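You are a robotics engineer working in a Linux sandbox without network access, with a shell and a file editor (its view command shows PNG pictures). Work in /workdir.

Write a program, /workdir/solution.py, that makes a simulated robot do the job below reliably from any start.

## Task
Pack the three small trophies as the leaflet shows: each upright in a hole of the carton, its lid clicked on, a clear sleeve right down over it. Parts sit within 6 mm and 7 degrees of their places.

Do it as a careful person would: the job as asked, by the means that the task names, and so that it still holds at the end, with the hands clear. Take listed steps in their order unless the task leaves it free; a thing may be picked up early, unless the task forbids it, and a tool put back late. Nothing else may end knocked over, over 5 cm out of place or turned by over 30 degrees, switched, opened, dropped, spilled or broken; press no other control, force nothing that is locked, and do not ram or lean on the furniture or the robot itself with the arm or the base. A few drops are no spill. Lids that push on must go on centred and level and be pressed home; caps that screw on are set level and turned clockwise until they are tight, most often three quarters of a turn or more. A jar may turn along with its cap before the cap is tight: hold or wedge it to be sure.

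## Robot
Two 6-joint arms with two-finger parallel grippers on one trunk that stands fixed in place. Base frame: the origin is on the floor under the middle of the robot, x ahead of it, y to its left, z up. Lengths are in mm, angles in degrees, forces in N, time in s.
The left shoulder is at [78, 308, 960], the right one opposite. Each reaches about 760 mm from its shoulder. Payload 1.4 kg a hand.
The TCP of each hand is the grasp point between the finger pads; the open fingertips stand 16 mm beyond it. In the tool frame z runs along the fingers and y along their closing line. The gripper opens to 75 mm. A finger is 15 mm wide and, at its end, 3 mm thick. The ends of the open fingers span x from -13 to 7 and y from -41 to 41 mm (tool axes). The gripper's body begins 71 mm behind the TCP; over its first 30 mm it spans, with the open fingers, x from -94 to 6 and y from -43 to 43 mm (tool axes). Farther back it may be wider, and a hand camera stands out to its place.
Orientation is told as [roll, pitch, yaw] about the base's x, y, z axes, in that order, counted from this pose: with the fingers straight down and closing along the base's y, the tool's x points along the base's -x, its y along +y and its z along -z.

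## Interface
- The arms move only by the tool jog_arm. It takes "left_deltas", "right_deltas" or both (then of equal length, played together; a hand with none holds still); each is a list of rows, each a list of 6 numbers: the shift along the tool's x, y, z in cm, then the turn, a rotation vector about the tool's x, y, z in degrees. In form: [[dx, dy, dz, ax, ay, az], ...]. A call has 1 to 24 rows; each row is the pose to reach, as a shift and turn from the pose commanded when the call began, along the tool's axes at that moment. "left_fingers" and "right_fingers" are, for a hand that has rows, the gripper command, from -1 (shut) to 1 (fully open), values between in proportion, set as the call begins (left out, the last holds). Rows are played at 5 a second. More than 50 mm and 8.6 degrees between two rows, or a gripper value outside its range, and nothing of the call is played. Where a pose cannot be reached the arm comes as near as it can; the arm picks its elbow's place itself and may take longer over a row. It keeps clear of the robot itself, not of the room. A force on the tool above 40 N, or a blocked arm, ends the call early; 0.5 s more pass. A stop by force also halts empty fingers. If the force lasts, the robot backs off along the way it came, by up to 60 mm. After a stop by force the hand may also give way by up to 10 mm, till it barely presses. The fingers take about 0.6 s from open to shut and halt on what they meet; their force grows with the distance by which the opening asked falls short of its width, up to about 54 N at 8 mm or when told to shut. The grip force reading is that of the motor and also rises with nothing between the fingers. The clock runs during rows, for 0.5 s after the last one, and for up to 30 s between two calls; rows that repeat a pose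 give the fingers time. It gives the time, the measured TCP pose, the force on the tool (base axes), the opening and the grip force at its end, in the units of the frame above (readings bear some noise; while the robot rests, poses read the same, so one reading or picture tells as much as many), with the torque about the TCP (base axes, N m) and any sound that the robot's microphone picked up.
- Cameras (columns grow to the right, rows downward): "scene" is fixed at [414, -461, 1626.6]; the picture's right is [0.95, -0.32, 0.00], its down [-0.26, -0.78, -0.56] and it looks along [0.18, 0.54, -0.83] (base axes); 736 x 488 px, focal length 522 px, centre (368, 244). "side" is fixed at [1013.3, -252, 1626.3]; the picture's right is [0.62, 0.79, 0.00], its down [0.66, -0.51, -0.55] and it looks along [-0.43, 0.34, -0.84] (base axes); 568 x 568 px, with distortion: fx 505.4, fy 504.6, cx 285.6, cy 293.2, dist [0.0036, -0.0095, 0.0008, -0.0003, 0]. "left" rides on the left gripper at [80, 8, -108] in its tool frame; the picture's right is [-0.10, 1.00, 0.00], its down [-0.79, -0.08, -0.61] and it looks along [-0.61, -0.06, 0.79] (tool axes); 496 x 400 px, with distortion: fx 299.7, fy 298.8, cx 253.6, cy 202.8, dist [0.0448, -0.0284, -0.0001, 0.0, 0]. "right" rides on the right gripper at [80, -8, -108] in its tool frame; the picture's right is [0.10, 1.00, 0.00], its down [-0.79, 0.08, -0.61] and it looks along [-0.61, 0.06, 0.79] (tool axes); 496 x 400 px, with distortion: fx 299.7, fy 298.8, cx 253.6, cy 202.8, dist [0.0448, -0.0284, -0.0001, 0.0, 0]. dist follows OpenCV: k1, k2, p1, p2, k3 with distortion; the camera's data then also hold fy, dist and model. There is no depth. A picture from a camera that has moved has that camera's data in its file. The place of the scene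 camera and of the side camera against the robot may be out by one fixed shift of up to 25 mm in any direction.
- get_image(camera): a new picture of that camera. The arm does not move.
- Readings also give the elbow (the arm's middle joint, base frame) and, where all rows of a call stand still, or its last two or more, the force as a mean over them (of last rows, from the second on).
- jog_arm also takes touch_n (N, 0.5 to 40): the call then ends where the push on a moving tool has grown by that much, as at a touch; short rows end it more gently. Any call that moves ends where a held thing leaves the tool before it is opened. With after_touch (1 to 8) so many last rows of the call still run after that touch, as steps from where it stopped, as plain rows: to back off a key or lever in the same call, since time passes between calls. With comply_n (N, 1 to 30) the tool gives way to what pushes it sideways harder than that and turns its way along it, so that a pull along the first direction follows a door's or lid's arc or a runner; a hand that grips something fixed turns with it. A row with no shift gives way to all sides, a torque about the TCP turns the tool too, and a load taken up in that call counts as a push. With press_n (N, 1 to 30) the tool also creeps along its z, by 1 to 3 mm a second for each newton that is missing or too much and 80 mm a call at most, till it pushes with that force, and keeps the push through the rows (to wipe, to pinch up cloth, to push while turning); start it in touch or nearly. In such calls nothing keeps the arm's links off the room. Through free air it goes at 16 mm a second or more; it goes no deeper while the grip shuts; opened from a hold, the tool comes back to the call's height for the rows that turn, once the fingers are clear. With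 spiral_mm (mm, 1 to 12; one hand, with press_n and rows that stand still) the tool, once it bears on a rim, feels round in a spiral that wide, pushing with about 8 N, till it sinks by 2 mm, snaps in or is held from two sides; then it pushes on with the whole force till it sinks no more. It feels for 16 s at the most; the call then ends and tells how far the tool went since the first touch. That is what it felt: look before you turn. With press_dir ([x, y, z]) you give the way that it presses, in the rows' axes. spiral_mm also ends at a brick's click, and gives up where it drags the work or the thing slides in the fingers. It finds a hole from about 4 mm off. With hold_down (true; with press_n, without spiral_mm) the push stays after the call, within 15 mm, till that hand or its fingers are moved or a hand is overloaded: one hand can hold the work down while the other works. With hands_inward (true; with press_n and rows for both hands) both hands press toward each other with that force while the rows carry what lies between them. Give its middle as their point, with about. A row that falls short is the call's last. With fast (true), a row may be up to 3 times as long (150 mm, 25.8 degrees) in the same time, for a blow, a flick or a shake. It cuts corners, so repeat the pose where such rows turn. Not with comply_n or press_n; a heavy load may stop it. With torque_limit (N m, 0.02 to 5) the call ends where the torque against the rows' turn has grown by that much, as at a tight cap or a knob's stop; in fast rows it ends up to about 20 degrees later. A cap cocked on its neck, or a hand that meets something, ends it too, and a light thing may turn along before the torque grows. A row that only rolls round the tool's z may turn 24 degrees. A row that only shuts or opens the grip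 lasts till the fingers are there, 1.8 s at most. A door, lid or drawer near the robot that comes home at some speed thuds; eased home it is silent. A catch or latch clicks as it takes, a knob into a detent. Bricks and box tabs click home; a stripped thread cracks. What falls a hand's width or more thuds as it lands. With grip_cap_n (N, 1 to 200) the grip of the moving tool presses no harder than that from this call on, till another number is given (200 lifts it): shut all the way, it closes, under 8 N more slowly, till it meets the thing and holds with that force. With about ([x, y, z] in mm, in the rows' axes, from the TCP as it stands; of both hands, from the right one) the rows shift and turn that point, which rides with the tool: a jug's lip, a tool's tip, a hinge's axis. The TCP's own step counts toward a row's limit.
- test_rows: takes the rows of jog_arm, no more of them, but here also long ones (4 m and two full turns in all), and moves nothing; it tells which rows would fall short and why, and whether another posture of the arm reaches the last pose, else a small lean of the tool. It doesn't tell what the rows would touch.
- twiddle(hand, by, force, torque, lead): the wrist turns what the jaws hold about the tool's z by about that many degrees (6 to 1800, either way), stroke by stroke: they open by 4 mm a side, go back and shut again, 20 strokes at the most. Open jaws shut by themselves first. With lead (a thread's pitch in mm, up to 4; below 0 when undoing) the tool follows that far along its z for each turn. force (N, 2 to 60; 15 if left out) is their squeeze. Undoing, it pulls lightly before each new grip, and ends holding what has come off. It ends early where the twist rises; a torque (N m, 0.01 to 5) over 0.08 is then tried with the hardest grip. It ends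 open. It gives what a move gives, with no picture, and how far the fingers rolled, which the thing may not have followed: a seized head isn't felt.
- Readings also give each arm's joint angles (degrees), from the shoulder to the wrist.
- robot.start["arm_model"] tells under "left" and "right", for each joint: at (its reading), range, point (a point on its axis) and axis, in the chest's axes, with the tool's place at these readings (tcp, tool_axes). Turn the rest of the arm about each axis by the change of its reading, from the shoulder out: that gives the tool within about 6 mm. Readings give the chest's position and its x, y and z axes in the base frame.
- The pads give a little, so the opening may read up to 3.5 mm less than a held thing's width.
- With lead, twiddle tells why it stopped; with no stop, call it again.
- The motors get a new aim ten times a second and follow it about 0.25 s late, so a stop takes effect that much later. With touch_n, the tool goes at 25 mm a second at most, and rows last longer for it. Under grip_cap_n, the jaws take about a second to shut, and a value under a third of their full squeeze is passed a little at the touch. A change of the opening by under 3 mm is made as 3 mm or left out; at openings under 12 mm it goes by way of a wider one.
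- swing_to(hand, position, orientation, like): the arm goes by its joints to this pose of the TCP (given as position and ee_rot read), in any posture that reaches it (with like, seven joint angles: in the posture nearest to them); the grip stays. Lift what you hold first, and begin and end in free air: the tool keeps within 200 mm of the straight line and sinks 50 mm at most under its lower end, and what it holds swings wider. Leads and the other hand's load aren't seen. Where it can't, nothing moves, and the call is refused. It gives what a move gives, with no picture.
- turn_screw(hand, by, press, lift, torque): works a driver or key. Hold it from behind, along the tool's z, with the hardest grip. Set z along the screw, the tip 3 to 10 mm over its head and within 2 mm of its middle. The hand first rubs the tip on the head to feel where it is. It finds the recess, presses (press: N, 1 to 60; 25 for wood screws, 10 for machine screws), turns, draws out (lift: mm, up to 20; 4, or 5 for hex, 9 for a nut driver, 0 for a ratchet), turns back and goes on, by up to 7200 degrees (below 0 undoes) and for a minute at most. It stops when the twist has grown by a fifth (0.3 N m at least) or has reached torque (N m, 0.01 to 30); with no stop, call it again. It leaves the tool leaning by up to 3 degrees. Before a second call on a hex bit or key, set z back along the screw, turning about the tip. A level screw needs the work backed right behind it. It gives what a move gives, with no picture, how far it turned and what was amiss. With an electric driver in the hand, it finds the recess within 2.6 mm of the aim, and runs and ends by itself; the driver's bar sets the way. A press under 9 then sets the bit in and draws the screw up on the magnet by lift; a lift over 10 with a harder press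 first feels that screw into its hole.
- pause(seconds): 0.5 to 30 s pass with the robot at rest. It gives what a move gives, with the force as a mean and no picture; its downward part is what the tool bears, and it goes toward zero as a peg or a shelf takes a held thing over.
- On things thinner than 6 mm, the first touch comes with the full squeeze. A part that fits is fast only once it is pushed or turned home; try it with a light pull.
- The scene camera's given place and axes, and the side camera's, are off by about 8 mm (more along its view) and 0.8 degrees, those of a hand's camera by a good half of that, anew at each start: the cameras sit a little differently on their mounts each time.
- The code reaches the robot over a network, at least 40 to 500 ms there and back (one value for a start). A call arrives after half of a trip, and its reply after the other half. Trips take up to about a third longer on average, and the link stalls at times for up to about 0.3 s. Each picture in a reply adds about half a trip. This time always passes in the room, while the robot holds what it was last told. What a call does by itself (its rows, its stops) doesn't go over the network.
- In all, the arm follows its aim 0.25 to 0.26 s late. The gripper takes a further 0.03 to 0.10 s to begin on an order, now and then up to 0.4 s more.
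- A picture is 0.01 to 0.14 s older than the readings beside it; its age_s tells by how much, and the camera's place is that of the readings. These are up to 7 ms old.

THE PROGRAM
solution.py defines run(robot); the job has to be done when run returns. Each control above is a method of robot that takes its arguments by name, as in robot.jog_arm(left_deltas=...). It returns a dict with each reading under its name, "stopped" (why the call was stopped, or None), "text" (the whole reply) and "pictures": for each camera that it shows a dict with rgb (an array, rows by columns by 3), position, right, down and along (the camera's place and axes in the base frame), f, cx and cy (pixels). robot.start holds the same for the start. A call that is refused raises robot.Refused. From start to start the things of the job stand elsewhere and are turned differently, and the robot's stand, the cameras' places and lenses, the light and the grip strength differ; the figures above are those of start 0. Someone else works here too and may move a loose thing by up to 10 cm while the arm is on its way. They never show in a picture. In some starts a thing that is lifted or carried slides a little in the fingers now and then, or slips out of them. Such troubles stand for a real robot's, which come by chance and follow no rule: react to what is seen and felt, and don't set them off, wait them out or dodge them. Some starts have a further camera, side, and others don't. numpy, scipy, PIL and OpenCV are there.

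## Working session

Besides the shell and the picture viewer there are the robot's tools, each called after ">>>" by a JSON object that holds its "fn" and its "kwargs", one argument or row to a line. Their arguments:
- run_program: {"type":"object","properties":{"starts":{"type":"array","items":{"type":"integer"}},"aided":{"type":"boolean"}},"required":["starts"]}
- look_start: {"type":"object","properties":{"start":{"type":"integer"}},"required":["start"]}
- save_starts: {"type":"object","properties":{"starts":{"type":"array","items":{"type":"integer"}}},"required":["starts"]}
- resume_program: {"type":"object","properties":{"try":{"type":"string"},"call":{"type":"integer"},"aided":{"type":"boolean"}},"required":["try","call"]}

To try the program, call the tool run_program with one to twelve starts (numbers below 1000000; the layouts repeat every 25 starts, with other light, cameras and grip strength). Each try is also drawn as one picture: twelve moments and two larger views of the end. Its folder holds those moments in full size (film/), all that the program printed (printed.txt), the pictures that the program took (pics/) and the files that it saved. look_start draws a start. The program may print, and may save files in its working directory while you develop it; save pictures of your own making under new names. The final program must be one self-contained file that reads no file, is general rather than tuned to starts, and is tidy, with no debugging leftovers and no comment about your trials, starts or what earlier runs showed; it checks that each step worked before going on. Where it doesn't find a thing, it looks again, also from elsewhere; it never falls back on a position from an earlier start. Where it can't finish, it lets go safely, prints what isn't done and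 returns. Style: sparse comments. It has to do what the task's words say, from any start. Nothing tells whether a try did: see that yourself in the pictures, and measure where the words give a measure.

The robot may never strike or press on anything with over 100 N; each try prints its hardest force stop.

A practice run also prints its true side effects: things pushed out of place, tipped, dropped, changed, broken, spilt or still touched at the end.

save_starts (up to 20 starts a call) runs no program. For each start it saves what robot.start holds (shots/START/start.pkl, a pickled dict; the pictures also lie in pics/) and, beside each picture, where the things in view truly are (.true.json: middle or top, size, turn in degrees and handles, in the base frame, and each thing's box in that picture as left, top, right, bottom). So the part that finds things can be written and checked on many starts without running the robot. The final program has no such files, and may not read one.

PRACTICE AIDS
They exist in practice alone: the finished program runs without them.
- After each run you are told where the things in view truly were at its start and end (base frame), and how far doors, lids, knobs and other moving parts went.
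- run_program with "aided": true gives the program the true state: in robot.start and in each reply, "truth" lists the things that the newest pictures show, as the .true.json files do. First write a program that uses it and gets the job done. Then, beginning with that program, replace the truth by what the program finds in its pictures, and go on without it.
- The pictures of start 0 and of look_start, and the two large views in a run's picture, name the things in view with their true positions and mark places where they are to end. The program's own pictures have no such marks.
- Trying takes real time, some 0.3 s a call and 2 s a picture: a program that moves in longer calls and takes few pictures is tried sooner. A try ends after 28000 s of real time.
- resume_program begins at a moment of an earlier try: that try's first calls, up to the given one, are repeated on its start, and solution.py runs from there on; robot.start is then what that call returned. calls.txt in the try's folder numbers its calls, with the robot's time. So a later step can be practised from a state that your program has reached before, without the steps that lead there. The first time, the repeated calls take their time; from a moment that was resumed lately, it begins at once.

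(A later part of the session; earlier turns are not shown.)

View /workdir/v.png

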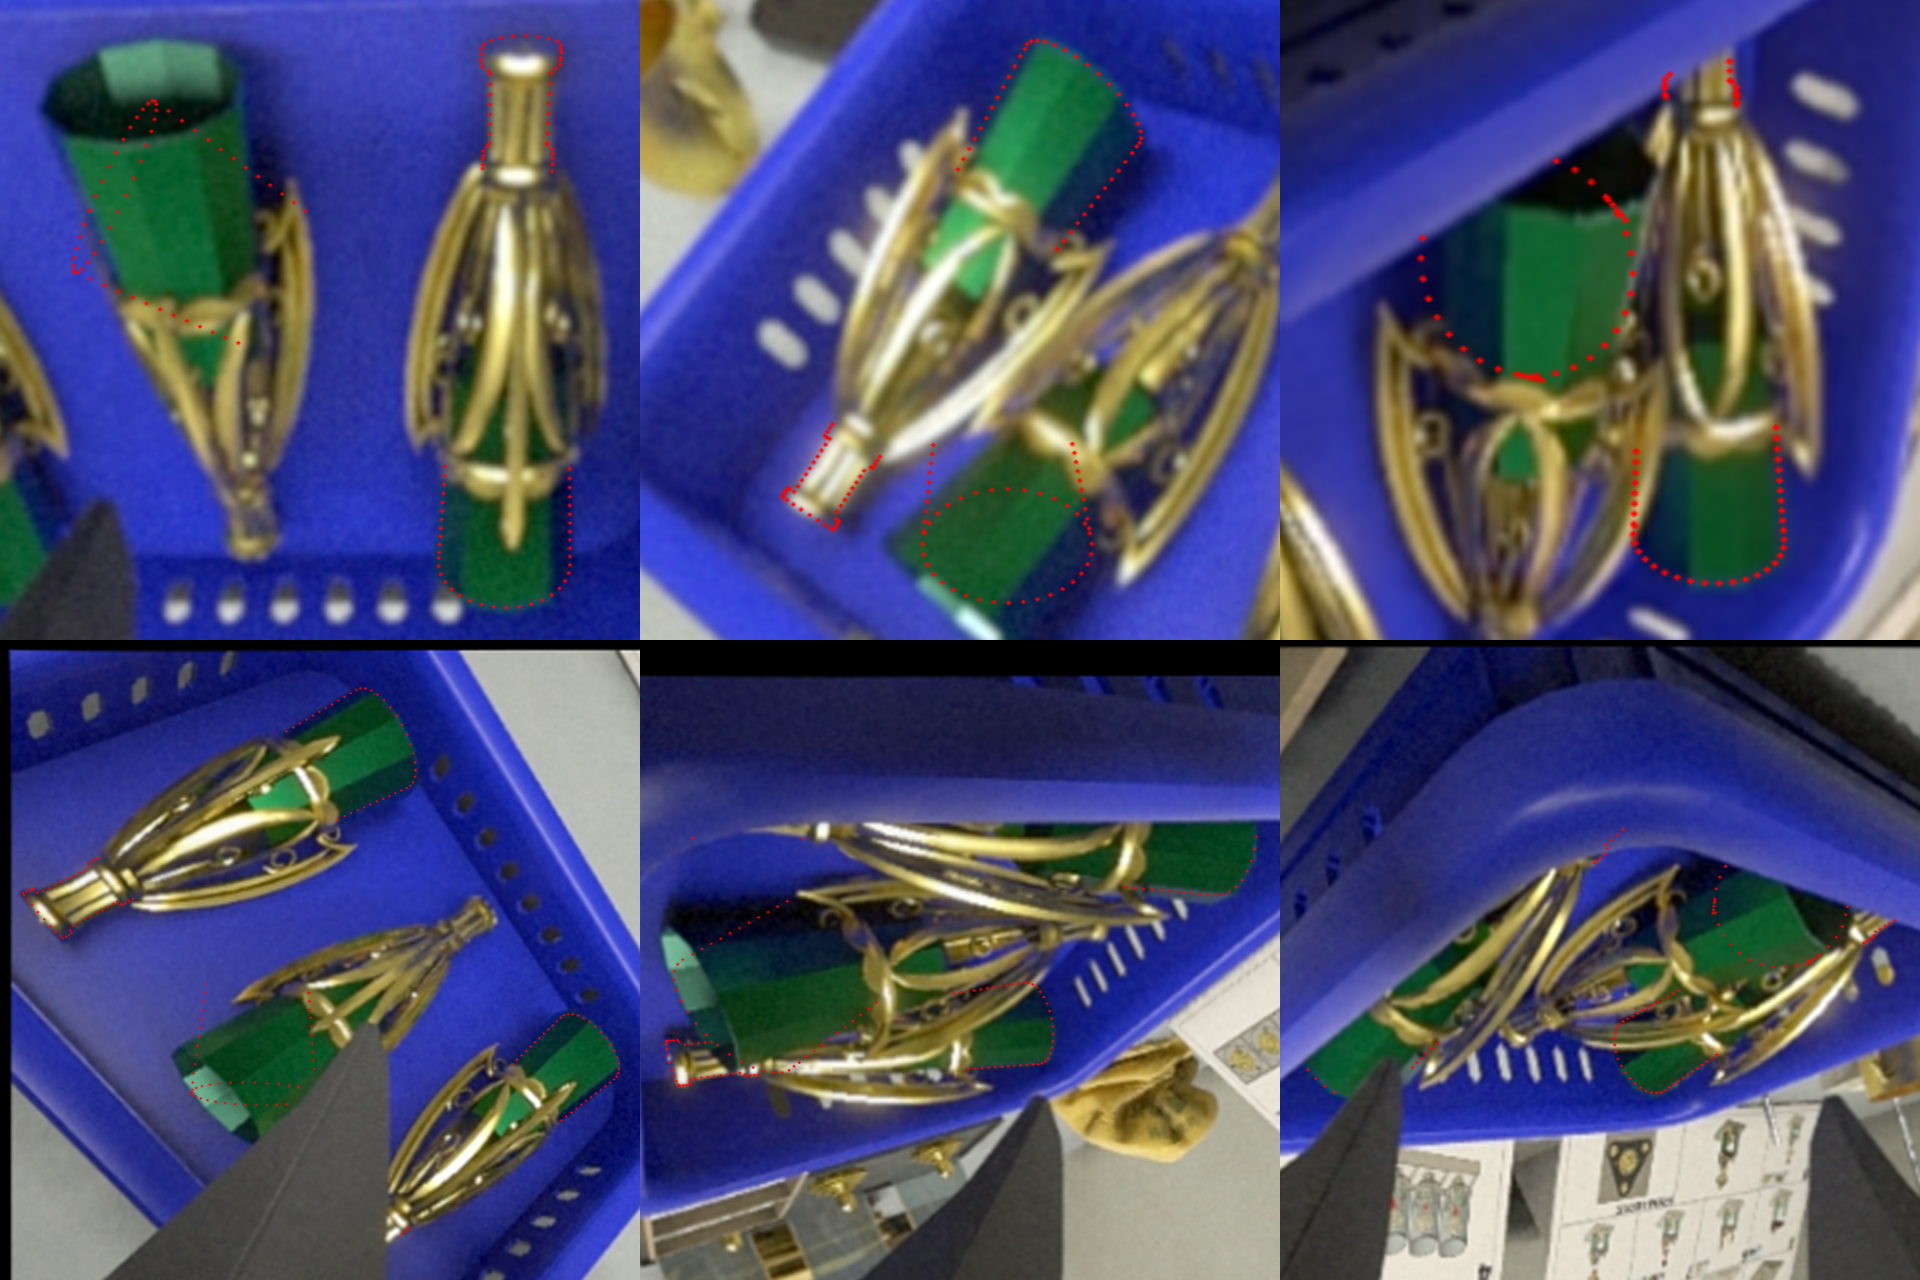

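```bash
cd /workdir && ls && wc -l src/*.py *.py && cat src/a_geom.py src/b_arm.py
```

```text
__pycache__
aid.py
ba.pkl
ba.py
base0.py
base1.py
build.sh
c1.py
c2.py
c3.py
c4.py
c5.py
c6.py
c7.py
cal.pkl
cal2.pkl
common.py
dev.py
exp.py
geo.py
geo2.py
geo3.py
geo4.py
kin.py
ld.py
lg.sh
pics
runs
sfm.py
sheet.py
shots
solution.py
src
start0
t1.py
t2.py
t3.py
t_cal.py
v.png
v2.png
vis0.py
x24.npy
   139 src/a_geom.py
   190 src/b_arm.py
   228 src/c_calib.py
   236 src/d_see.py
   168 src/e_plan.py
    37 aid.py
    34 ba.py
    23 base0.py
    51 base1.py
    32 c1.py
    12 c2.py
    30 c3.py
    22 c4.py
    36 c5.py
    26 c6.py
    10 c7.py
     8 common.py
    24 dev.py
    23 exp.py
    29 geo.py
    12 geo2.py
    24 geo3.py
    15 geo4.py
    31 kin.py
    55 ld.py
    71 sfm.py
    14 sheet.py
   949 solution.py
    14 t1.py
    20 t2.py
     7 t3.py
    22 t_cal.py
    75 vis0.py
  2667 total
"""Packs three small trophies: each upright in a hole of the carton, its lid clicked on, a sleeve over it.

Lengths are in mm and angles in degrees. Poses are 4x4 matrices, often stacked. A part's own frame
has its origin in the middle of its foot and z along its axis.
"""
import functools
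import itertools

import cv2
import numpy as np
from numpy.linalg import inv, norm
from scipy import ndimage, sparse
from scipy.sparse.csgraph import connected_components
from scipy.spatial.transform import Rotation

CELL_PITCH, CELL_HALF, CELL_FLOOR, CARTON_TOP, HOLE_FLOOR = 81.0, 39.0, 29.0, 38.0, 4.5
TROPHY_HEIGHT, LID_PLUG, SLEEVE_HEIGHT, SLEEVE_RADIUS = 149.0, 4.0, 160.0, 36.5
TRAY_FLOOR, CRATE_FLOOR = 4.0, 8.0
UP = np.array([0.0, 0.0, 1.0])
CELLS = np.outer([-1, 0, 1], [CELL_PITCH, 0, 0])

# Turned parts as stacks of cones: (lower height, its radius, upper height, its radius).
SHAPES = {
    "trophy": [(0, 8.5, 27, 8.5), (27, 9, 65, 22), (65, 22, 112, 29), (112, 18.5, 149, 21.6)],
    "lid": [(0, 17, 4, 17), (4, 24, 8, 24), (8, 20, 18, 8), (18, 7, 37, 7)],
    "sleeve": [(0, SLEEVE_RADIUS, SLEEVE_HEIGHT, SLEEVE_RADIUS)],
}
# A finger along the tool's z: its thickness, and how far it extends along the tool's -x.
FINGER_Z = np.array([-71.0, -55, -45, -30, -14, 0, 17])
FINGER_THICK = np.array([24.0, 24, 20.5, 14, 7, 4, 2.5])
FINGER_BACK = np.array([90.0, 80, 54, 36, 24, 15, 8])
OPEN = 75.0


class Trouble(Exception):
    """A step did not work out."""


# ---------------------------------------------------------------- geometry

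def pose(rotation=np.eye(3), position=(0, 0, 0)):
    rotation, position = np.asarray(rotation), np.asarray(position)
    out = np.zeros(np.broadcast_shapes(rotation.shape[:-2], position.shape[:-1]) + (4, 4))
    out[..., :3, :3], out[..., :3, 3], out[..., 3, 3] = rotation, position, 1
    return out


def vec(*parts):
    return np.stack(np.broadcast_arrays(*parts), -1).astype(float)


def unit(v):
    return v / (norm(v, axis=-1, keepdims=True) + 1e-12)


def shift(x=0.0, y=0.0, z=0.0):
    return pose(position=vec(x, y, z))


def turn(axis, angle):
    angle = np.radians(angle)
    i, j = {"x": (1, 2), "y": (2, 0), "z": (0, 1)}[axis]
    out = np.tile(np.eye(4), np.shape(angle) + (1, 1))
    out[..., i, i] = out[..., j, j] = np.cos(angle)
    out[..., j, i], out[..., i, j] = np.sin(angle), -np.sin(angle)
    return out


def from_step(step):
    return pose(Rotation.from_rotvec(step[..., 3:], degrees=True).as_matrix(), step[..., :3])


def to_step(frame):
    return np.concatenate([frame[..., :3, 3], Rotation.from_matrix(frame[..., :3, :3]).as_rotvec(degrees=True)], -1)


def place(frame, points):
    return points @ np.swapaxes(frame[..., :3, :3], -1, -2) + frame[..., None, :3, 3]


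def along(frame, height):
    return frame[..., :3, 3] + height * frame[..., :3, 2]


def lean(frame):
    return np.degrees(np.arccos(np.clip(frame[..., 2, 2], -1, 1)))


def heading(v):
    return np.degrees(np.arctan2(v[..., 1], v[..., 0]))


def grid(*axes):
    return [a.ravel() for a in np.meshgrid(*axes, indexing="ij")]


def outside(*excess):
    """Signed distance to a solid, from the distances beyond its mutually square faces."""
    return np.sqrt(sum(np.maximum(e, 0) ** 2 for e in excess)) + np.minimum(np.maximum.reduce(excess), 0)


def hand_distance(points, gap):
    x, y, z = points[..., 0], np.abs(points[..., 1]), points[..., 2]
    thick, back = np.interp(z, FINGER_Z, FINGER_THICK), np.interp(z, FINGER_Z, FINGER_BACK)
    return np.minimum.reduce([
        outside(np.maximum(x - 7, 0.75 * (-back - x)), np.maximum(gap / 2 - y, y - gap / 2 - thick), np.abs(z + 27) - 44),
        outside(np.abs(x + 44) - 50, y - 43, np.abs(z + 75) - 11),
        outside(np.hypot(x + 44, y) - 30, np.abs(z + 140) - 56),
        outside(np.abs(x) - 94, y - 14, np.abs(z + 117) - 8),
        norm(vec(x - 87, np.maximum(y - 9, 0), z + 117), axis=-1) - 18])


class Thing:
    def __init__(self, kind, frame):
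        self.kind, self.frame = kind, frame
        self.cell, self.match, self.seen = None, 0.0, 0

    def distance(self, points):
        x, y, z = np.moveaxis(place(inv(self.frame), points), -1, 0)
        if self.kind == "carton":
            return outside(np.abs(x) - 123, np.abs(y) - 42, z - CARTON_TOP)
        if self.kind == "crate":
            edge = np.maximum(np.abs(x) - 150, np.abs(y) - 115)
            return np.minimum(outside(np.maximum(edge, -edge - np.interp(z, [0, 60], [27, 16])), z - 60), outside(edge, z - CRATE_FLOOR))
        radius = np.hypot(x, y)
        return np.minimum.reduce([outside(radius - np.interp(z, [z0, z1], [r0, r1]), np.maximum(z0 - z, z - z1))
                                  for z0, r0, z1, r1 in SHAPES[self.kind]])

    def skin(self):
        rings = [(z, np.interp(z, [z0, z1], [r0, r1])) for z0, r0, z1, r1 in SHAPES[self.kind]
                 for z in np.linspace(z0, z1, 2 + int((z1 - z0) / 40))]
        a = np.radians(np.arange(0, 360, 45))
        return np.vstack([vec(r * np.cos(a), r * np.sin(a), z) for z, r in rings])

    @property
    def middle(self):
        return along(self.frame, SHAPES[self.kind][-1][2] / 2 if self.kind in SHAPES else 30)


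# ---------------------------------------------------------------- arms

class Arm:
    """One arm. `motor` holds the angles that it reads, `q` the angles that its links truly have."""

    HOME = np.array([0, 8, 94, 78, 90, 0.0])
    BASE_PITCH = -0.9
    MASSES = np.array([0, 1.47, 0.98, 0.47, 0.4, 0.7])
    SAG = np.array([0, 0.055, 0.025, 0.42, 0.4, 0])
    PLAY_UNDER_LOAD = np.array([0, 0.2, 0.05, 0.11, 0.11, 0])
    PLAY_IN_MOTION = np.array([0.13, 0.02, 0, 0.01, 0.03, 0.05])
    FRICTION_LAG = np.array([0.13, 0.3, 0.2, 0.2, 0.2, 0.15])

    def __init__(self, robot, side):
        self.robot, self.side = robot, side
        self.sign = 1 if side == "right" else -1
        model, joints = robot.start["arm_model"][side], [0, 1, 3, 4, 5, 6]
        self.limits = np.array(model["range"])[joints]
        self.base = self.nominal_base = shift(*model["point"][0][:2], round(robot.start["chest position"][2]))
        self.offsets, self.mount_error, self.base_error, self.slack = np.zeros((4, 6))
        self.motor = self.held = self.hold = None
        self.read(robot.start)
        self.aim = self.motor.copy()
        self.nominal_mount = inv(self.forward(self.motor)) @ camera_frame(robot.start["pictures"][side])

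    def correct(self, errors):
        self.offsets, self.mount_error, self.base_error = errors.reshape(3, 6).copy()
        self.base = self.nominal_base
        read = self.forward(self.HOME)
        self.base = self.nominal_base @ turn("y", self.BASE_PITCH)
        # The readings are about right for the place of the tool in the home posture, though not for its turn.
        drift = (self.forward(self.HOME + self.droop(self.HOME) + self.offsets) - read)[:3, 3]
        self.base = shift(*-drift) @ self.base @ from_step(self.base_error)

    def links(self, q):
        q = np.moveaxis(q, -1, 0)
        hip = self.base @ turn("z", self.sign * q[0])
        upper = hip @ shift(20) @ turn("y", q[1])
        fore = upper @ shift(z=264) @ turn("y", q[2] - 90)
        wrist = fore @ shift(245, 0, 60) @ turn("y", q[3] - 90)
        knuckle = wrist @ shift(z=-74.1) @ turn("x", self.sign * (90 - q[4]))
        return hip, upper, fore, wrist, knuckle, knuckle @ turn("z", -self.sign * q[5]) @ turn("y", 180)

    def forward(self, q):
        return self.links(q)[-1] @ shift(44, 0, 166.3)

    def inverse(self, tool):
        tool = inv(self.base) @ tool
        centre = (tool @ shift(-44, 0, -166.3))[..., :3, 3]
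        yaw = heading(centre)
        m = turn("z", -yaw) @ tool @ turn("y", 180)
        pitch = np.arctan2(m[..., 0, 2], m[..., 2, 2])
        out = np.hypot(centre[..., 0], centre[..., 1]) - 20 + 74.1 * np.sin(pitch)
        up = centre[..., 2] + 74.1 * np.cos(pitch)
        upper, fore = 264.0, np.hypot(245, 60)
        bend = np.arccos(np.clip((out ** 2 + up ** 2 - upper ** 2 - fore ** 2) / (2 * upper * fore), -1, 1))
        shoulder = np.arctan2(out, up) - np.arctan2(fore * np.sin(bend), upper + fore * np.cos(bend))
        elbow = bend + np.arctan2(60, 245)
        return np.degrees(vec(np.radians(self.sign * yaw), shoulder, elbow, pitch + np.pi - shoulder - elbow,
                              np.pi / 2 + self.sign * np.arcsin(np.clip(m[..., 1, 2], -1, 1)),
                              -self.sign * np.arctan2(m[..., 1, 0], m[..., 1, 1])))

    def room(self, q):
        """Degrees left to the nearest joint stop, stretched elbow or folded wrist."""
        low = np.maximum(self.limits[:, 0] + self.offsets + 1, [-80, -50, 30, -90, 20, -180])
        high = np.minimum(self.limits[:, 1] + self.offsets - 1, [95, 180, 165, 180, 160, 180])
        return np.minimum(q - low, high - q).min(-1)

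    def axes(self, q):
        links = self.links(q)
        ways = [(2, self.sign), (1, 1), (1, 1), (1, 1), (0, -self.sign), (2, self.sign)]
        return np.array([f[:3, k] * s for f, (k, s) in zip(links, ways)]), np.array([f[:3, 3] for f in links])

    def droop(self, q):
        axes, at = self.axes(q)
        centres = [at[0], (at[1] + at[2]) / 2, (at[2] + at[3]) / 2, (at[3] + at[4]) / 2, at[4], along(self.links(q)[-1], 76)]
        weights = vec(0, 0, -9.81e-3 * self.MASSES)
        load = np.array([axes[i] @ np.cross(centres[i:] - at[i], weights[i:]).sum(0) for i in range(6)])
        return self.SAG * load + self.PLAY_UNDER_LOAD * np.tanh(load / 0.05)

    def read(self, reply):
        rotation = Rotation.from_euler("xyz", reply[self.side + "_ee_rot"], degrees=True).as_matrix()
        self.gap, self.force = reply[self.side + "_finger_gap"], np.array(reply[self.side + "_contact_force"])
        self.note(pose(rotation, reply[self.side + "_position"]) @ turn("y", 180))

    def note(self, tool):
        motor = self.inverse(tool)
        if self.motor is not None:
            self.slack = np.clip(self.slack + (motor - self.motor) / 0.13, -1, 1)
        self.motor = motor
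        self.bent = motor + self.droop(motor) - self.PLAY_IN_MOTION * self.slack
        if self.held:
            self.held.frame = self.tool @ self.hold

    @property
    def q(self):
        return self.bent + self.offsets

    @property
    def tool(self):
        return self.forward(self.q)

    @property
    def mount(self):
        return self.nominal_mount @ from_step(self.mount_error)

    def take(self, thing):
        self.held, self.hold = thing, inv(self.tool) @ thing.frame

    def hand_balls(self, gap):
        balls = [(x, s * (gap / 2 + y), z, 1) for z, thick, back in zip(FINGER_Z, FINGER_THICK, FINGER_BACK)
                 for s in (-1, 1) for x, y in ((6, 1), (6, thick - 1), (1 - back, 1), (-back / 2, thick - 1))]
        balls += [(x, y, -76, 12) for x in (-82, -44, -6) for y in (-31, 0, 31)]
        balls += [(-44, 0, z, 31) for z in (-105, -135, -166)] + [(-82, 0, -100, 15)]
        return np.array(balls + [(x, -self.sign * x / 10, -117, r) for x, r in ((10, 10), (35, 10), (60, 10), (87, 18))])

    def arm_balls(self, q):
        _, upper, fore, wrist, _, _ = self.links(q)
        centres = [place(upper, vec(0, 0, [130, 200, 264])), place(fore, vec([50, 100, 150, 200, 245], 0, 60)),
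                   place(wrist, vec([40, 40, 75], 0, [-20, -74, -74]))]
        return np.concatenate(centres, -2), np.array([45, 45, 55, 45, 38, 38, 38, 45, 40, 38, 36])

    def balls(self, q, gap, load=np.zeros((0, 3))):
        hand = np.vstack([self.hand_balls(gap), np.pad(load, [(0, 0), (0, 1)])])
        centres, radii = self.arm_balls(q)
        return np.concatenate([place(self.forward(q), hand[:, :3]), centres], -2), np.r_[hand[:, 3], radii]

    def distance(self, points, q=None, gap=None):
        q = self.q if q is None else q
        centres, radii = self.arm_balls(q)
        hand = hand_distance(place(inv(self.forward(q)), points), self.gap if gap is None else gap)
        square = (points ** 2).sum(-1)[..., None] - 2 * points @ centres.T + (centres ** 2).sum(-1)
        return np.minimum(hand, (np.sqrt(np.maximum(square, 0)) - radii).min(-1))

    def send(self, aims, gap=None, **options):
        """Plays motor angles as rows; returns the last reply."""
        for first in range(0, len(aims), 24):
            chunk = np.array(aims[first:first + 24])
            rows = to_step(inv(self.forward(self.aim)) @ self.forward(chunk)) / [10, 10, 10, 1, 1, 1]
            options[self.side + "_deltas"] = rows.round(4).tolist()
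            if gap is not None:
                options[self.side + "_fingers"] = float(np.clip(2 * gap / OPEN - 1, -1, 1))
            reply = self.robot.jog_arm(**options)
            self.read(reply)
            self.aim = chunk[-1]
            if "out of reach" in reply["text"]:
                reply["stopped"] = "out of reach"
            if reply["stopped"]:
                self.aim = self.motor.copy()
                break
        return reply

    def follow(self, path, pace=1.0, gap=None):
        """Moves through a list of link angles, straight in joint space."""
        aims, last = [], self.aim
        for before, q in zip([self.q, *path], path):
            aim = q - self.offsets - self.droop(q) + (self.FRICTION_LAG + self.PLAY_IN_MOTION) * np.tanh((q - before) / 0.2)
            probe = self.forward(np.linspace(last, aim, 9))
            steps = to_step(inv(probe[:-1]) @ probe[1:]) * 8
            size = max(norm(steps[:, :3], axis=1).max() / 40, norm(steps[:, 3:], axis=1).max() / 8, np.abs(aim - last).max() / 10)
            aims += list(np.linspace(last, aim, int(size / pace) + 2)[1:])
            last = aim
        aims.insert(-1, 0.7 * last + 0.3 * ([self.aim] + aims)[-2])
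        reply = self.send(aims, gap)
        if reply["stopped"] or np.abs(self.motor - self.aim).max() > 6:
            self.aim = self.motor.copy()
            raise Trouble(f"the {self.side} arm was held up ({reply['stopped']})")

    def line(self, goal, start=None):
        start = self.tool if start is None else start
        step = to_step(inv(start) @ goal)
        count = int(max(norm(step[:3]) / 12, norm(step[3:]) / 4)) + 1
        return self.inverse(start @ from_step(np.linspace(0, 1, count + 1)[1:, None] * step))

    def glide(self, goal, pace=0.4, gap=None):
        path = self.line(goal)
        if self.room(path).min() < -8:
            raise Trouble(f"the {self.side} arm cannot reach")
        self.follow(list(path), pace, gap)

    def settle(self, goal, point=(0, 0, 0), within=1.0, tries=5):
        """Nudges the aim until a point of the tool rests where the goal has it."""
        target, point = self.inverse(goal), np.array([point], float)
        for _ in range(tries):
            miss = (place(goal, point) - place(self.tool, point))[0]
            if norm(miss * [1, 1, 0.6]) < within and norm(to_step(inv(goal) @ self.tool)[3:]) < 1:
                return
            self.send([self.aim + np.clip(target - self.q, -1, 1)])
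```

```bash
cd /workdir && cat src/c_calib.py
```

```text
# ---------------------------------------------------------------- pictures and calibration

def camera_frame(picture):
    axes = np.array([picture["right"], picture["down"], picture["along"]]).T
    return pose(Rotation.from_matrix(axes).as_matrix(), picture["position"])


def sample(image, pixels, how=cv2.INTER_LINEAR):
    flat = np.nan_to_num(pixels).reshape(-1, pixels.shape[-2], 2).astype(np.float32)
    return cv2.remap(image, flat, None, how).reshape(pixels.shape[:-1] + image.shape[2:])


def ramp(value, low, high):
    return np.clip((value - low) / (high - low), 0, 1)


GREEN, GOLD, BLUE, BROWN, CLEAR, EDGE = range(6)


class View:
    """An undistorted picture of a hand camera, with the state of both arms as it was taken."""

    def __init__(self, picture, arm, other):
        self.lens = np.array([[picture["f"], 0, picture["cx"] - 0.5], [0, picture.get("fy", picture["f"]), picture["cy"] - 0.5], [0, 0, 1]])
        raw = np.ascontiguousarray(picture["rgb"], np.uint8)
        self.rgb, self.covered = (cv2.undistort(a, self.lens, np.array(picture.get("dist", np.zeros(5)))) for a in (raw, np.ones_like(raw[..., 0])))
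        arm.note(camera_frame(picture) @ inv(arm.nominal_mount))
        self.arm, self.bent, self.gap = arm, arm.bent, arm.gap
        self.other_state = other, other.bent, other.gap
        self.spots = self.cached = None

    @property
    def frame(self):
        return self.arm.forward(self.bent + self.arm.offsets) @ self.arm.mount

    @property
    def other(self):
        arm, bent, gap = self.other_state
        return arm, bent + arm.offsets, gap

    def pixels(self, seen):
        return (seen @ self.lens.T)[..., :2] / np.maximum(seen[..., 2:], 1e-3)

    def project(self, points):
        return self.pixels(place(inv(self.frame), points))

    def rays(self, pixels):
        return unit(vec(pixels[..., 0], pixels[..., 1], 1) @ inv(self.lens).T @ self.frame[:3, :3].T)

    def on_plane(self, pixels, height):
        eye, rays = self.frame[:3, 3], self.rays(pixels)
        return eye + rays * (height - eye[2]) / np.minimum(rays[..., 2:], -1e-3)

    def free(self, margin):
        """Mask of the pixels that the camera's own hand leaves free."""
        mask = np.zeros(self.rgb.shape[:2], np.uint8)
        mask[1:-1, 1:-1] = 1
        blocks = [vec(*grid([-94, 7], [-62, 62], [-64, -90]))]
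        for s, i in itertools.product((-1, 1), range(len(FINGER_Z) - 1)):
            blocks.append(np.vstack([vec([7, 7, -FINGER_BACK[k]], s * (self.gap / 2 + np.array([0, FINGER_THICK[k], 0])), FINGER_Z[k])
                                     for k in (i, i + 1)]))
        for block in blocks:
            corners = self.pixels(place(inv(self.arm.mount), block))
            cv2.fillConvexPoly(mask, cv2.convexHull(corners.round().astype(np.int32)), 0)
        mask[1:] = np.minimum.accumulate(mask[1:], 0)
        return cv2.erode(mask * self.covered, np.ones((2 * margin + 1,) * 2, np.uint8))

    def layers(self):
        """The smoothed picture, how well each pixel matches each colour, and the free mask."""
        if self.cached is None:
            smooth, free = cv2.GaussianBlur(self.rgb.astype(np.float32), (0, 0), 0.7), self.free(2)
            top = smooth.max(2)
            grey = (top - smooth.min(2) < 0.3 * top) & (top > 60) & (top < 240) & (free > 0)
            cast = np.median(smooth[grey] / smooth[grey].mean(1, keepdims=True), 0) if grey.sum() > 2000 else 1
            r, g, b = np.moveaxis(smooth / cast, -1, 0)
            warm = (np.minimum(r, g) - b) / (top + 15)
            steep = np.square(np.gradient(g)).sum(0) / (2 + 0.02 * g) ** 2
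            colours = [ramp((g - r - 0.1 * b) / (g + 12), 0.1, 0.3),
                       np.maximum(ramp(warm, 0.2, 0.38) * ramp(r / (g + 1), 0.85, 0.97), ramp(r, 235, 250) * ramp(warm, 0.03, 0.12)),
                       ramp((b - np.maximum(r, g)) / (b + 12), 0.12, 0.35),
                       ramp((r - b) / (r + 12), 0.1, 0.3),
                       cv2.GaussianBlur(np.clip(8 * (b - r) / (b + r + 20), -2, 2), (0, 0), 1),
                       steep / (steep + 1)]
            self.cached = smooth, np.dstack(colours).astype(np.float16), free.astype(np.float32)
        return self.cached

    def colour(self, which):
        return self.layers()[1][..., which].astype(np.float32)

    def features(self):
        if self.spots is None:
            sift = cv2.SIFT_create(900, contrastThreshold=0.012, enable_precise_upscale=True)
            points, marks = sift.detectAndCompute(cv2.cvtColor(self.rgb, cv2.COLOR_RGB2GRAY), self.free(8))
            keep = [i for i, p in enumerate(points) if p.size < 9]
            self.spots = np.array([points[i].pt for i in keep]).reshape(-1, 2)
            self.marks = np.sqrt(marks[keep] / marks[keep].sum(1, keepdims=True)) if keep else np.zeros((0, 128))
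        return self.spots, self.marks


class Calibration:
    """Finds joint offsets and camera mounts that make the hand cameras' pictures agree with each other."""

    SPREAD = np.tile([0.5, 1, 1, 5, 5, 5, 6, 6, 10, 0.6, 0.6, 0.6, 5, 8, 5, 0.2, 0.2, 0.01], 2)
    # The outer edge of a finger as its camera sees it: height along the tool's z, thickness.
    FINGER_EDGE = np.array([[12, 2.3], [-13, 6.9], [-44, 20.1], [-54, 23.45]])

    def __init__(self, arms):
        self.arms, self.views, self.matches, self.finger_edges = arms, [], [], {}

    def add(self, view):
        spots, marks = view.features()
        if len(spots) < 10:
            return
        starts = np.cumsum([0] + [len(v.spots) for v in self.views])
        rays, eye, mine = view.rays(spots), view.frame[:3, 3], np.arange(len(spots))
        for start, earlier in zip(starts, self.views):
            base = eye - earlier.frame[:3, 3]
            likeness = marks @ earlier.marks.T
            theirs = likeness.argmax(1)
            best, good = likeness[mine, theirs], likeness.argmax(0)[theirs] == mine
            likeness[mine, theirs] = 0
            good &= 1 - best < 0.55 * (1 - likeness.max(1))
            good &= np.abs((unit(np.cross(base, rays)) * earlier.rays(earlier.spots[theirs])).sum(1)) < 0.2
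            if good.sum() >= 6 and norm(base) > 15:
                self.matches.append(np.c_[starts[-1] + mine[good], start + theirs[good]])
        self.views.append(view)

    def measure_fingers(self, arm, views):
        """Places the camera on its hand by the open fingers, which stand out in the mean of many pictures."""
        mean = cv2.GaussianBlur(np.mean([v.rgb.max(2) for v in views], 0).astype(np.float32), (0, 0), 0.7)
        edge = np.vstack([np.linspace(a, b, 12)[1:-1] for a, b in zip(self.FINGER_EDGE, self.FINGER_EDGE[1:])])
        slope = np.repeat(np.diff(self.FINGER_EDGE, axis=0), 10, 0)
        half, pixels = views[0].gap / 2, views[0].pixels
        points = np.vstack([vec(7, s * (half + edge[:, 1]), edge[:, 0]) for s in (-1, 1)] + [vec(7, [-half - 0.5, half + 0.5] * 3, 13.8)])
        tangents = unit(np.vstack([vec(0, slope[:, 1], s * slope[:, 0]) for s in (-1, 1)] + [vec(0, np.ones(6), 0)]))

        def outline(error):
            to_camera = inv(arm.nominal_mount @ from_step(error))
            at = pixels(place(to_camera, points))
            return at, unit(pixels(place(to_camera, points + tangents)) - at)[..., ::-1] * [1, -1]

        errors = vec(*grid(np.arange(-14, 14.1, 1), np.arange(-14, 14.1, 1), np.arange(-24, 24.1, 2)), 0, 0, 0)
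        at, normals = outline(errors)
        error = errors[np.tanh((sample(mean, at + 3 * normals) - sample(mean, at - 3 * normals)) / 40).sum(1).argmax()]
        for reach in (5, 2.5):
            at, normals = outline(error)
            steps = np.arange(-reach, reach + 0.01, 0.1)
            lines = at[:, None] + normals[:, None] * steps[:, None]
            rise = sample(mean, lines + normals[:, None], cv2.INTER_CUBIC) - sample(mean, lines - normals[:, None], cv2.INTER_CUBIC)
            found = at + normals * steps[rise.argmax(1), None]

            def misses(error, found=found, normals=normals):
                return ((outline(error)[0] - found) * normals).sum(-1)

            for _ in range(4):
                miss = misses(error)
                slopes = (misses(error + 1e-3 * np.eye(6)[:3]) - miss).T * 1e3
                weights = 1 / (1 + (3 * miss / reach) ** 2)
                error = error - np.r_[np.linalg.solve(slopes.T * weights @ slopes, slopes.T * weights @ miss), 0, 0, 0]
        if np.median(np.abs(misses(error))) < 0.8:
            arm.mount_error, self.finger_edges[arm] = error, misses

    def solve(self, gates):
        """Bundle adjustment; `gates` are the shrinking pixel errors up to which a match counts."""
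        if not self.matches:
            raise Trouble("the hand cameras' pictures have nothing in common")
        matches = np.vstack(self.matches)
        owner = np.repeat(np.arange(len(self.views)), [len(v.spots) for v in self.views])
        seen = np.vstack([(v.spots - v.lens[:2, 2]) / np.diag(v.lens)[:2] for v in self.views])
        bent, side = np.array([v.bent for v in self.views]), np.array([self.arms.index(v.arm) for v in self.views])
        x = np.concatenate([np.r_[arm.offsets, arm.mount_error, arm.base_error] for arm in self.arms])

        def cameras(x):
            out = np.zeros((len(bent), 4, 4))
            for k, (arm, own) in enumerate(zip(self.arms, x.reshape(2, -1))):
                arm.correct(own)
                out[side == k] = arm.forward(bent[side == k] + arm.offsets) @ arm.mount
            return out

        for gate in gates:
            frames = cameras(x)[owner]
            rays, eyes = unit(np.einsum("nij,nj->ni", frames[:, :3, :3], vec(*seen.T, 1))), frames[:, :3, 3]
            first, second = (np.cross(eyes[matches[:, 0]] - eyes[matches[:, 1]], rays[m]) for m in matches.T)
            off = 300 * (first * rays[matches[:, 1]]).sum(1) / np.sqrt((first ** 2 + second ** 2).sum(1))
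            good = matches[np.abs(off) < gate]
            if len(good) < 30:
                raise Trouble("the hand cameras' pictures do not agree")
            if gate > 4:
                used, track = good.ravel(), np.repeat(np.arange(len(good)), 2)
            else:
                labels = connected_components(sparse.coo_matrix((np.ones(len(good)), good.T), (len(seen),) * 2), directed=False)[1]
                used = np.unique(good)
                track = np.unique(labels[used], return_inverse=True)[1]
            gather = sparse.csr_matrix((np.ones(len(used)), (track, np.arange(len(used)))))

            def per_track(square, right):
                square, right = ((gather @ a.reshape(len(used), -1)).reshape(-1, *a.shape[1:]) for a in (square, right))
                return np.linalg.solve(square + 1e-9 * np.eye(3), right)[track]

            def reproject(x):
                frames = cameras(x)[owner[used]]
                local = np.einsum("nji,nj->ni", frames[:, :3, :3], points - frames[:, :3, 3])
                return 300 * (local[:, :2] / local[:, 2:] - seen[used]), local

            across, pull = np.eye(3) - rays[used, :, None] * rays[used, None, :], np.ones((len(used), 1, 1))
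            for _ in range(4):
                points = per_track(across * pull, across @ eyes[used, :, None] * pull)[..., 0]
                miss, local = reproject(x)
                trust = (local[:, 2] > 80) * (local[:, 2] < 4000) / (1 + (miss ** 2).sum(1) / (gate / 3) ** 2)
                pull = (trust * (300 / np.maximum(local[:, 2], 80)) ** 2 + 1e-6)[:, None, None]
            by_point = np.concatenate([np.tile(np.eye(2), (len(used), 1, 1)), -(local[:, :2] / local[:, 2:])[..., None]], -1)
            by_point = 300 / local[:, 2, None, None] * by_point @ frames[used, :3, :3].transpose(0, 2, 1)
            system = np.stack([(reproject(x + e)[0] - miss) * 1e3 for e in 1e-3 * np.eye(len(x))] + [miss], -1)
            by_point, system = (a * np.sqrt(trust)[:, None, None] for a in (by_point, system))
            flipped = by_point.transpose(0, 2, 1)
            rows = [(system - by_point @ per_track(flipped @ by_point, flipped @ system)).reshape(-1, len(x) + 1), np.c_[np.eye(len(x)), x] / self.SPREAD[:, None]]
            for arm, misses in self.finger_edges.items():
                own = 18 * self.arms.index(arm) + np.arange(6, 12)
                edge = misses(x[own])
                block = np.zeros((len(edge), len(x) + 1))
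                block[:, own], block[:, -1] = (misses(x[own] + 1e-3 * np.eye(6)) - edge).T * 1e3, edge
                rows.append(block / np.sqrt(1 + edge ** 2)[:, None])
            rows = np.vstack(rows)
            x -= np.linalg.solve(rows[:, :-1].T @ rows[:, :-1], rows[:, :-1].T @ rows[:, -1])
        cameras(x)
        return np.median(norm(miss, axis=1)), trust.sum()
```

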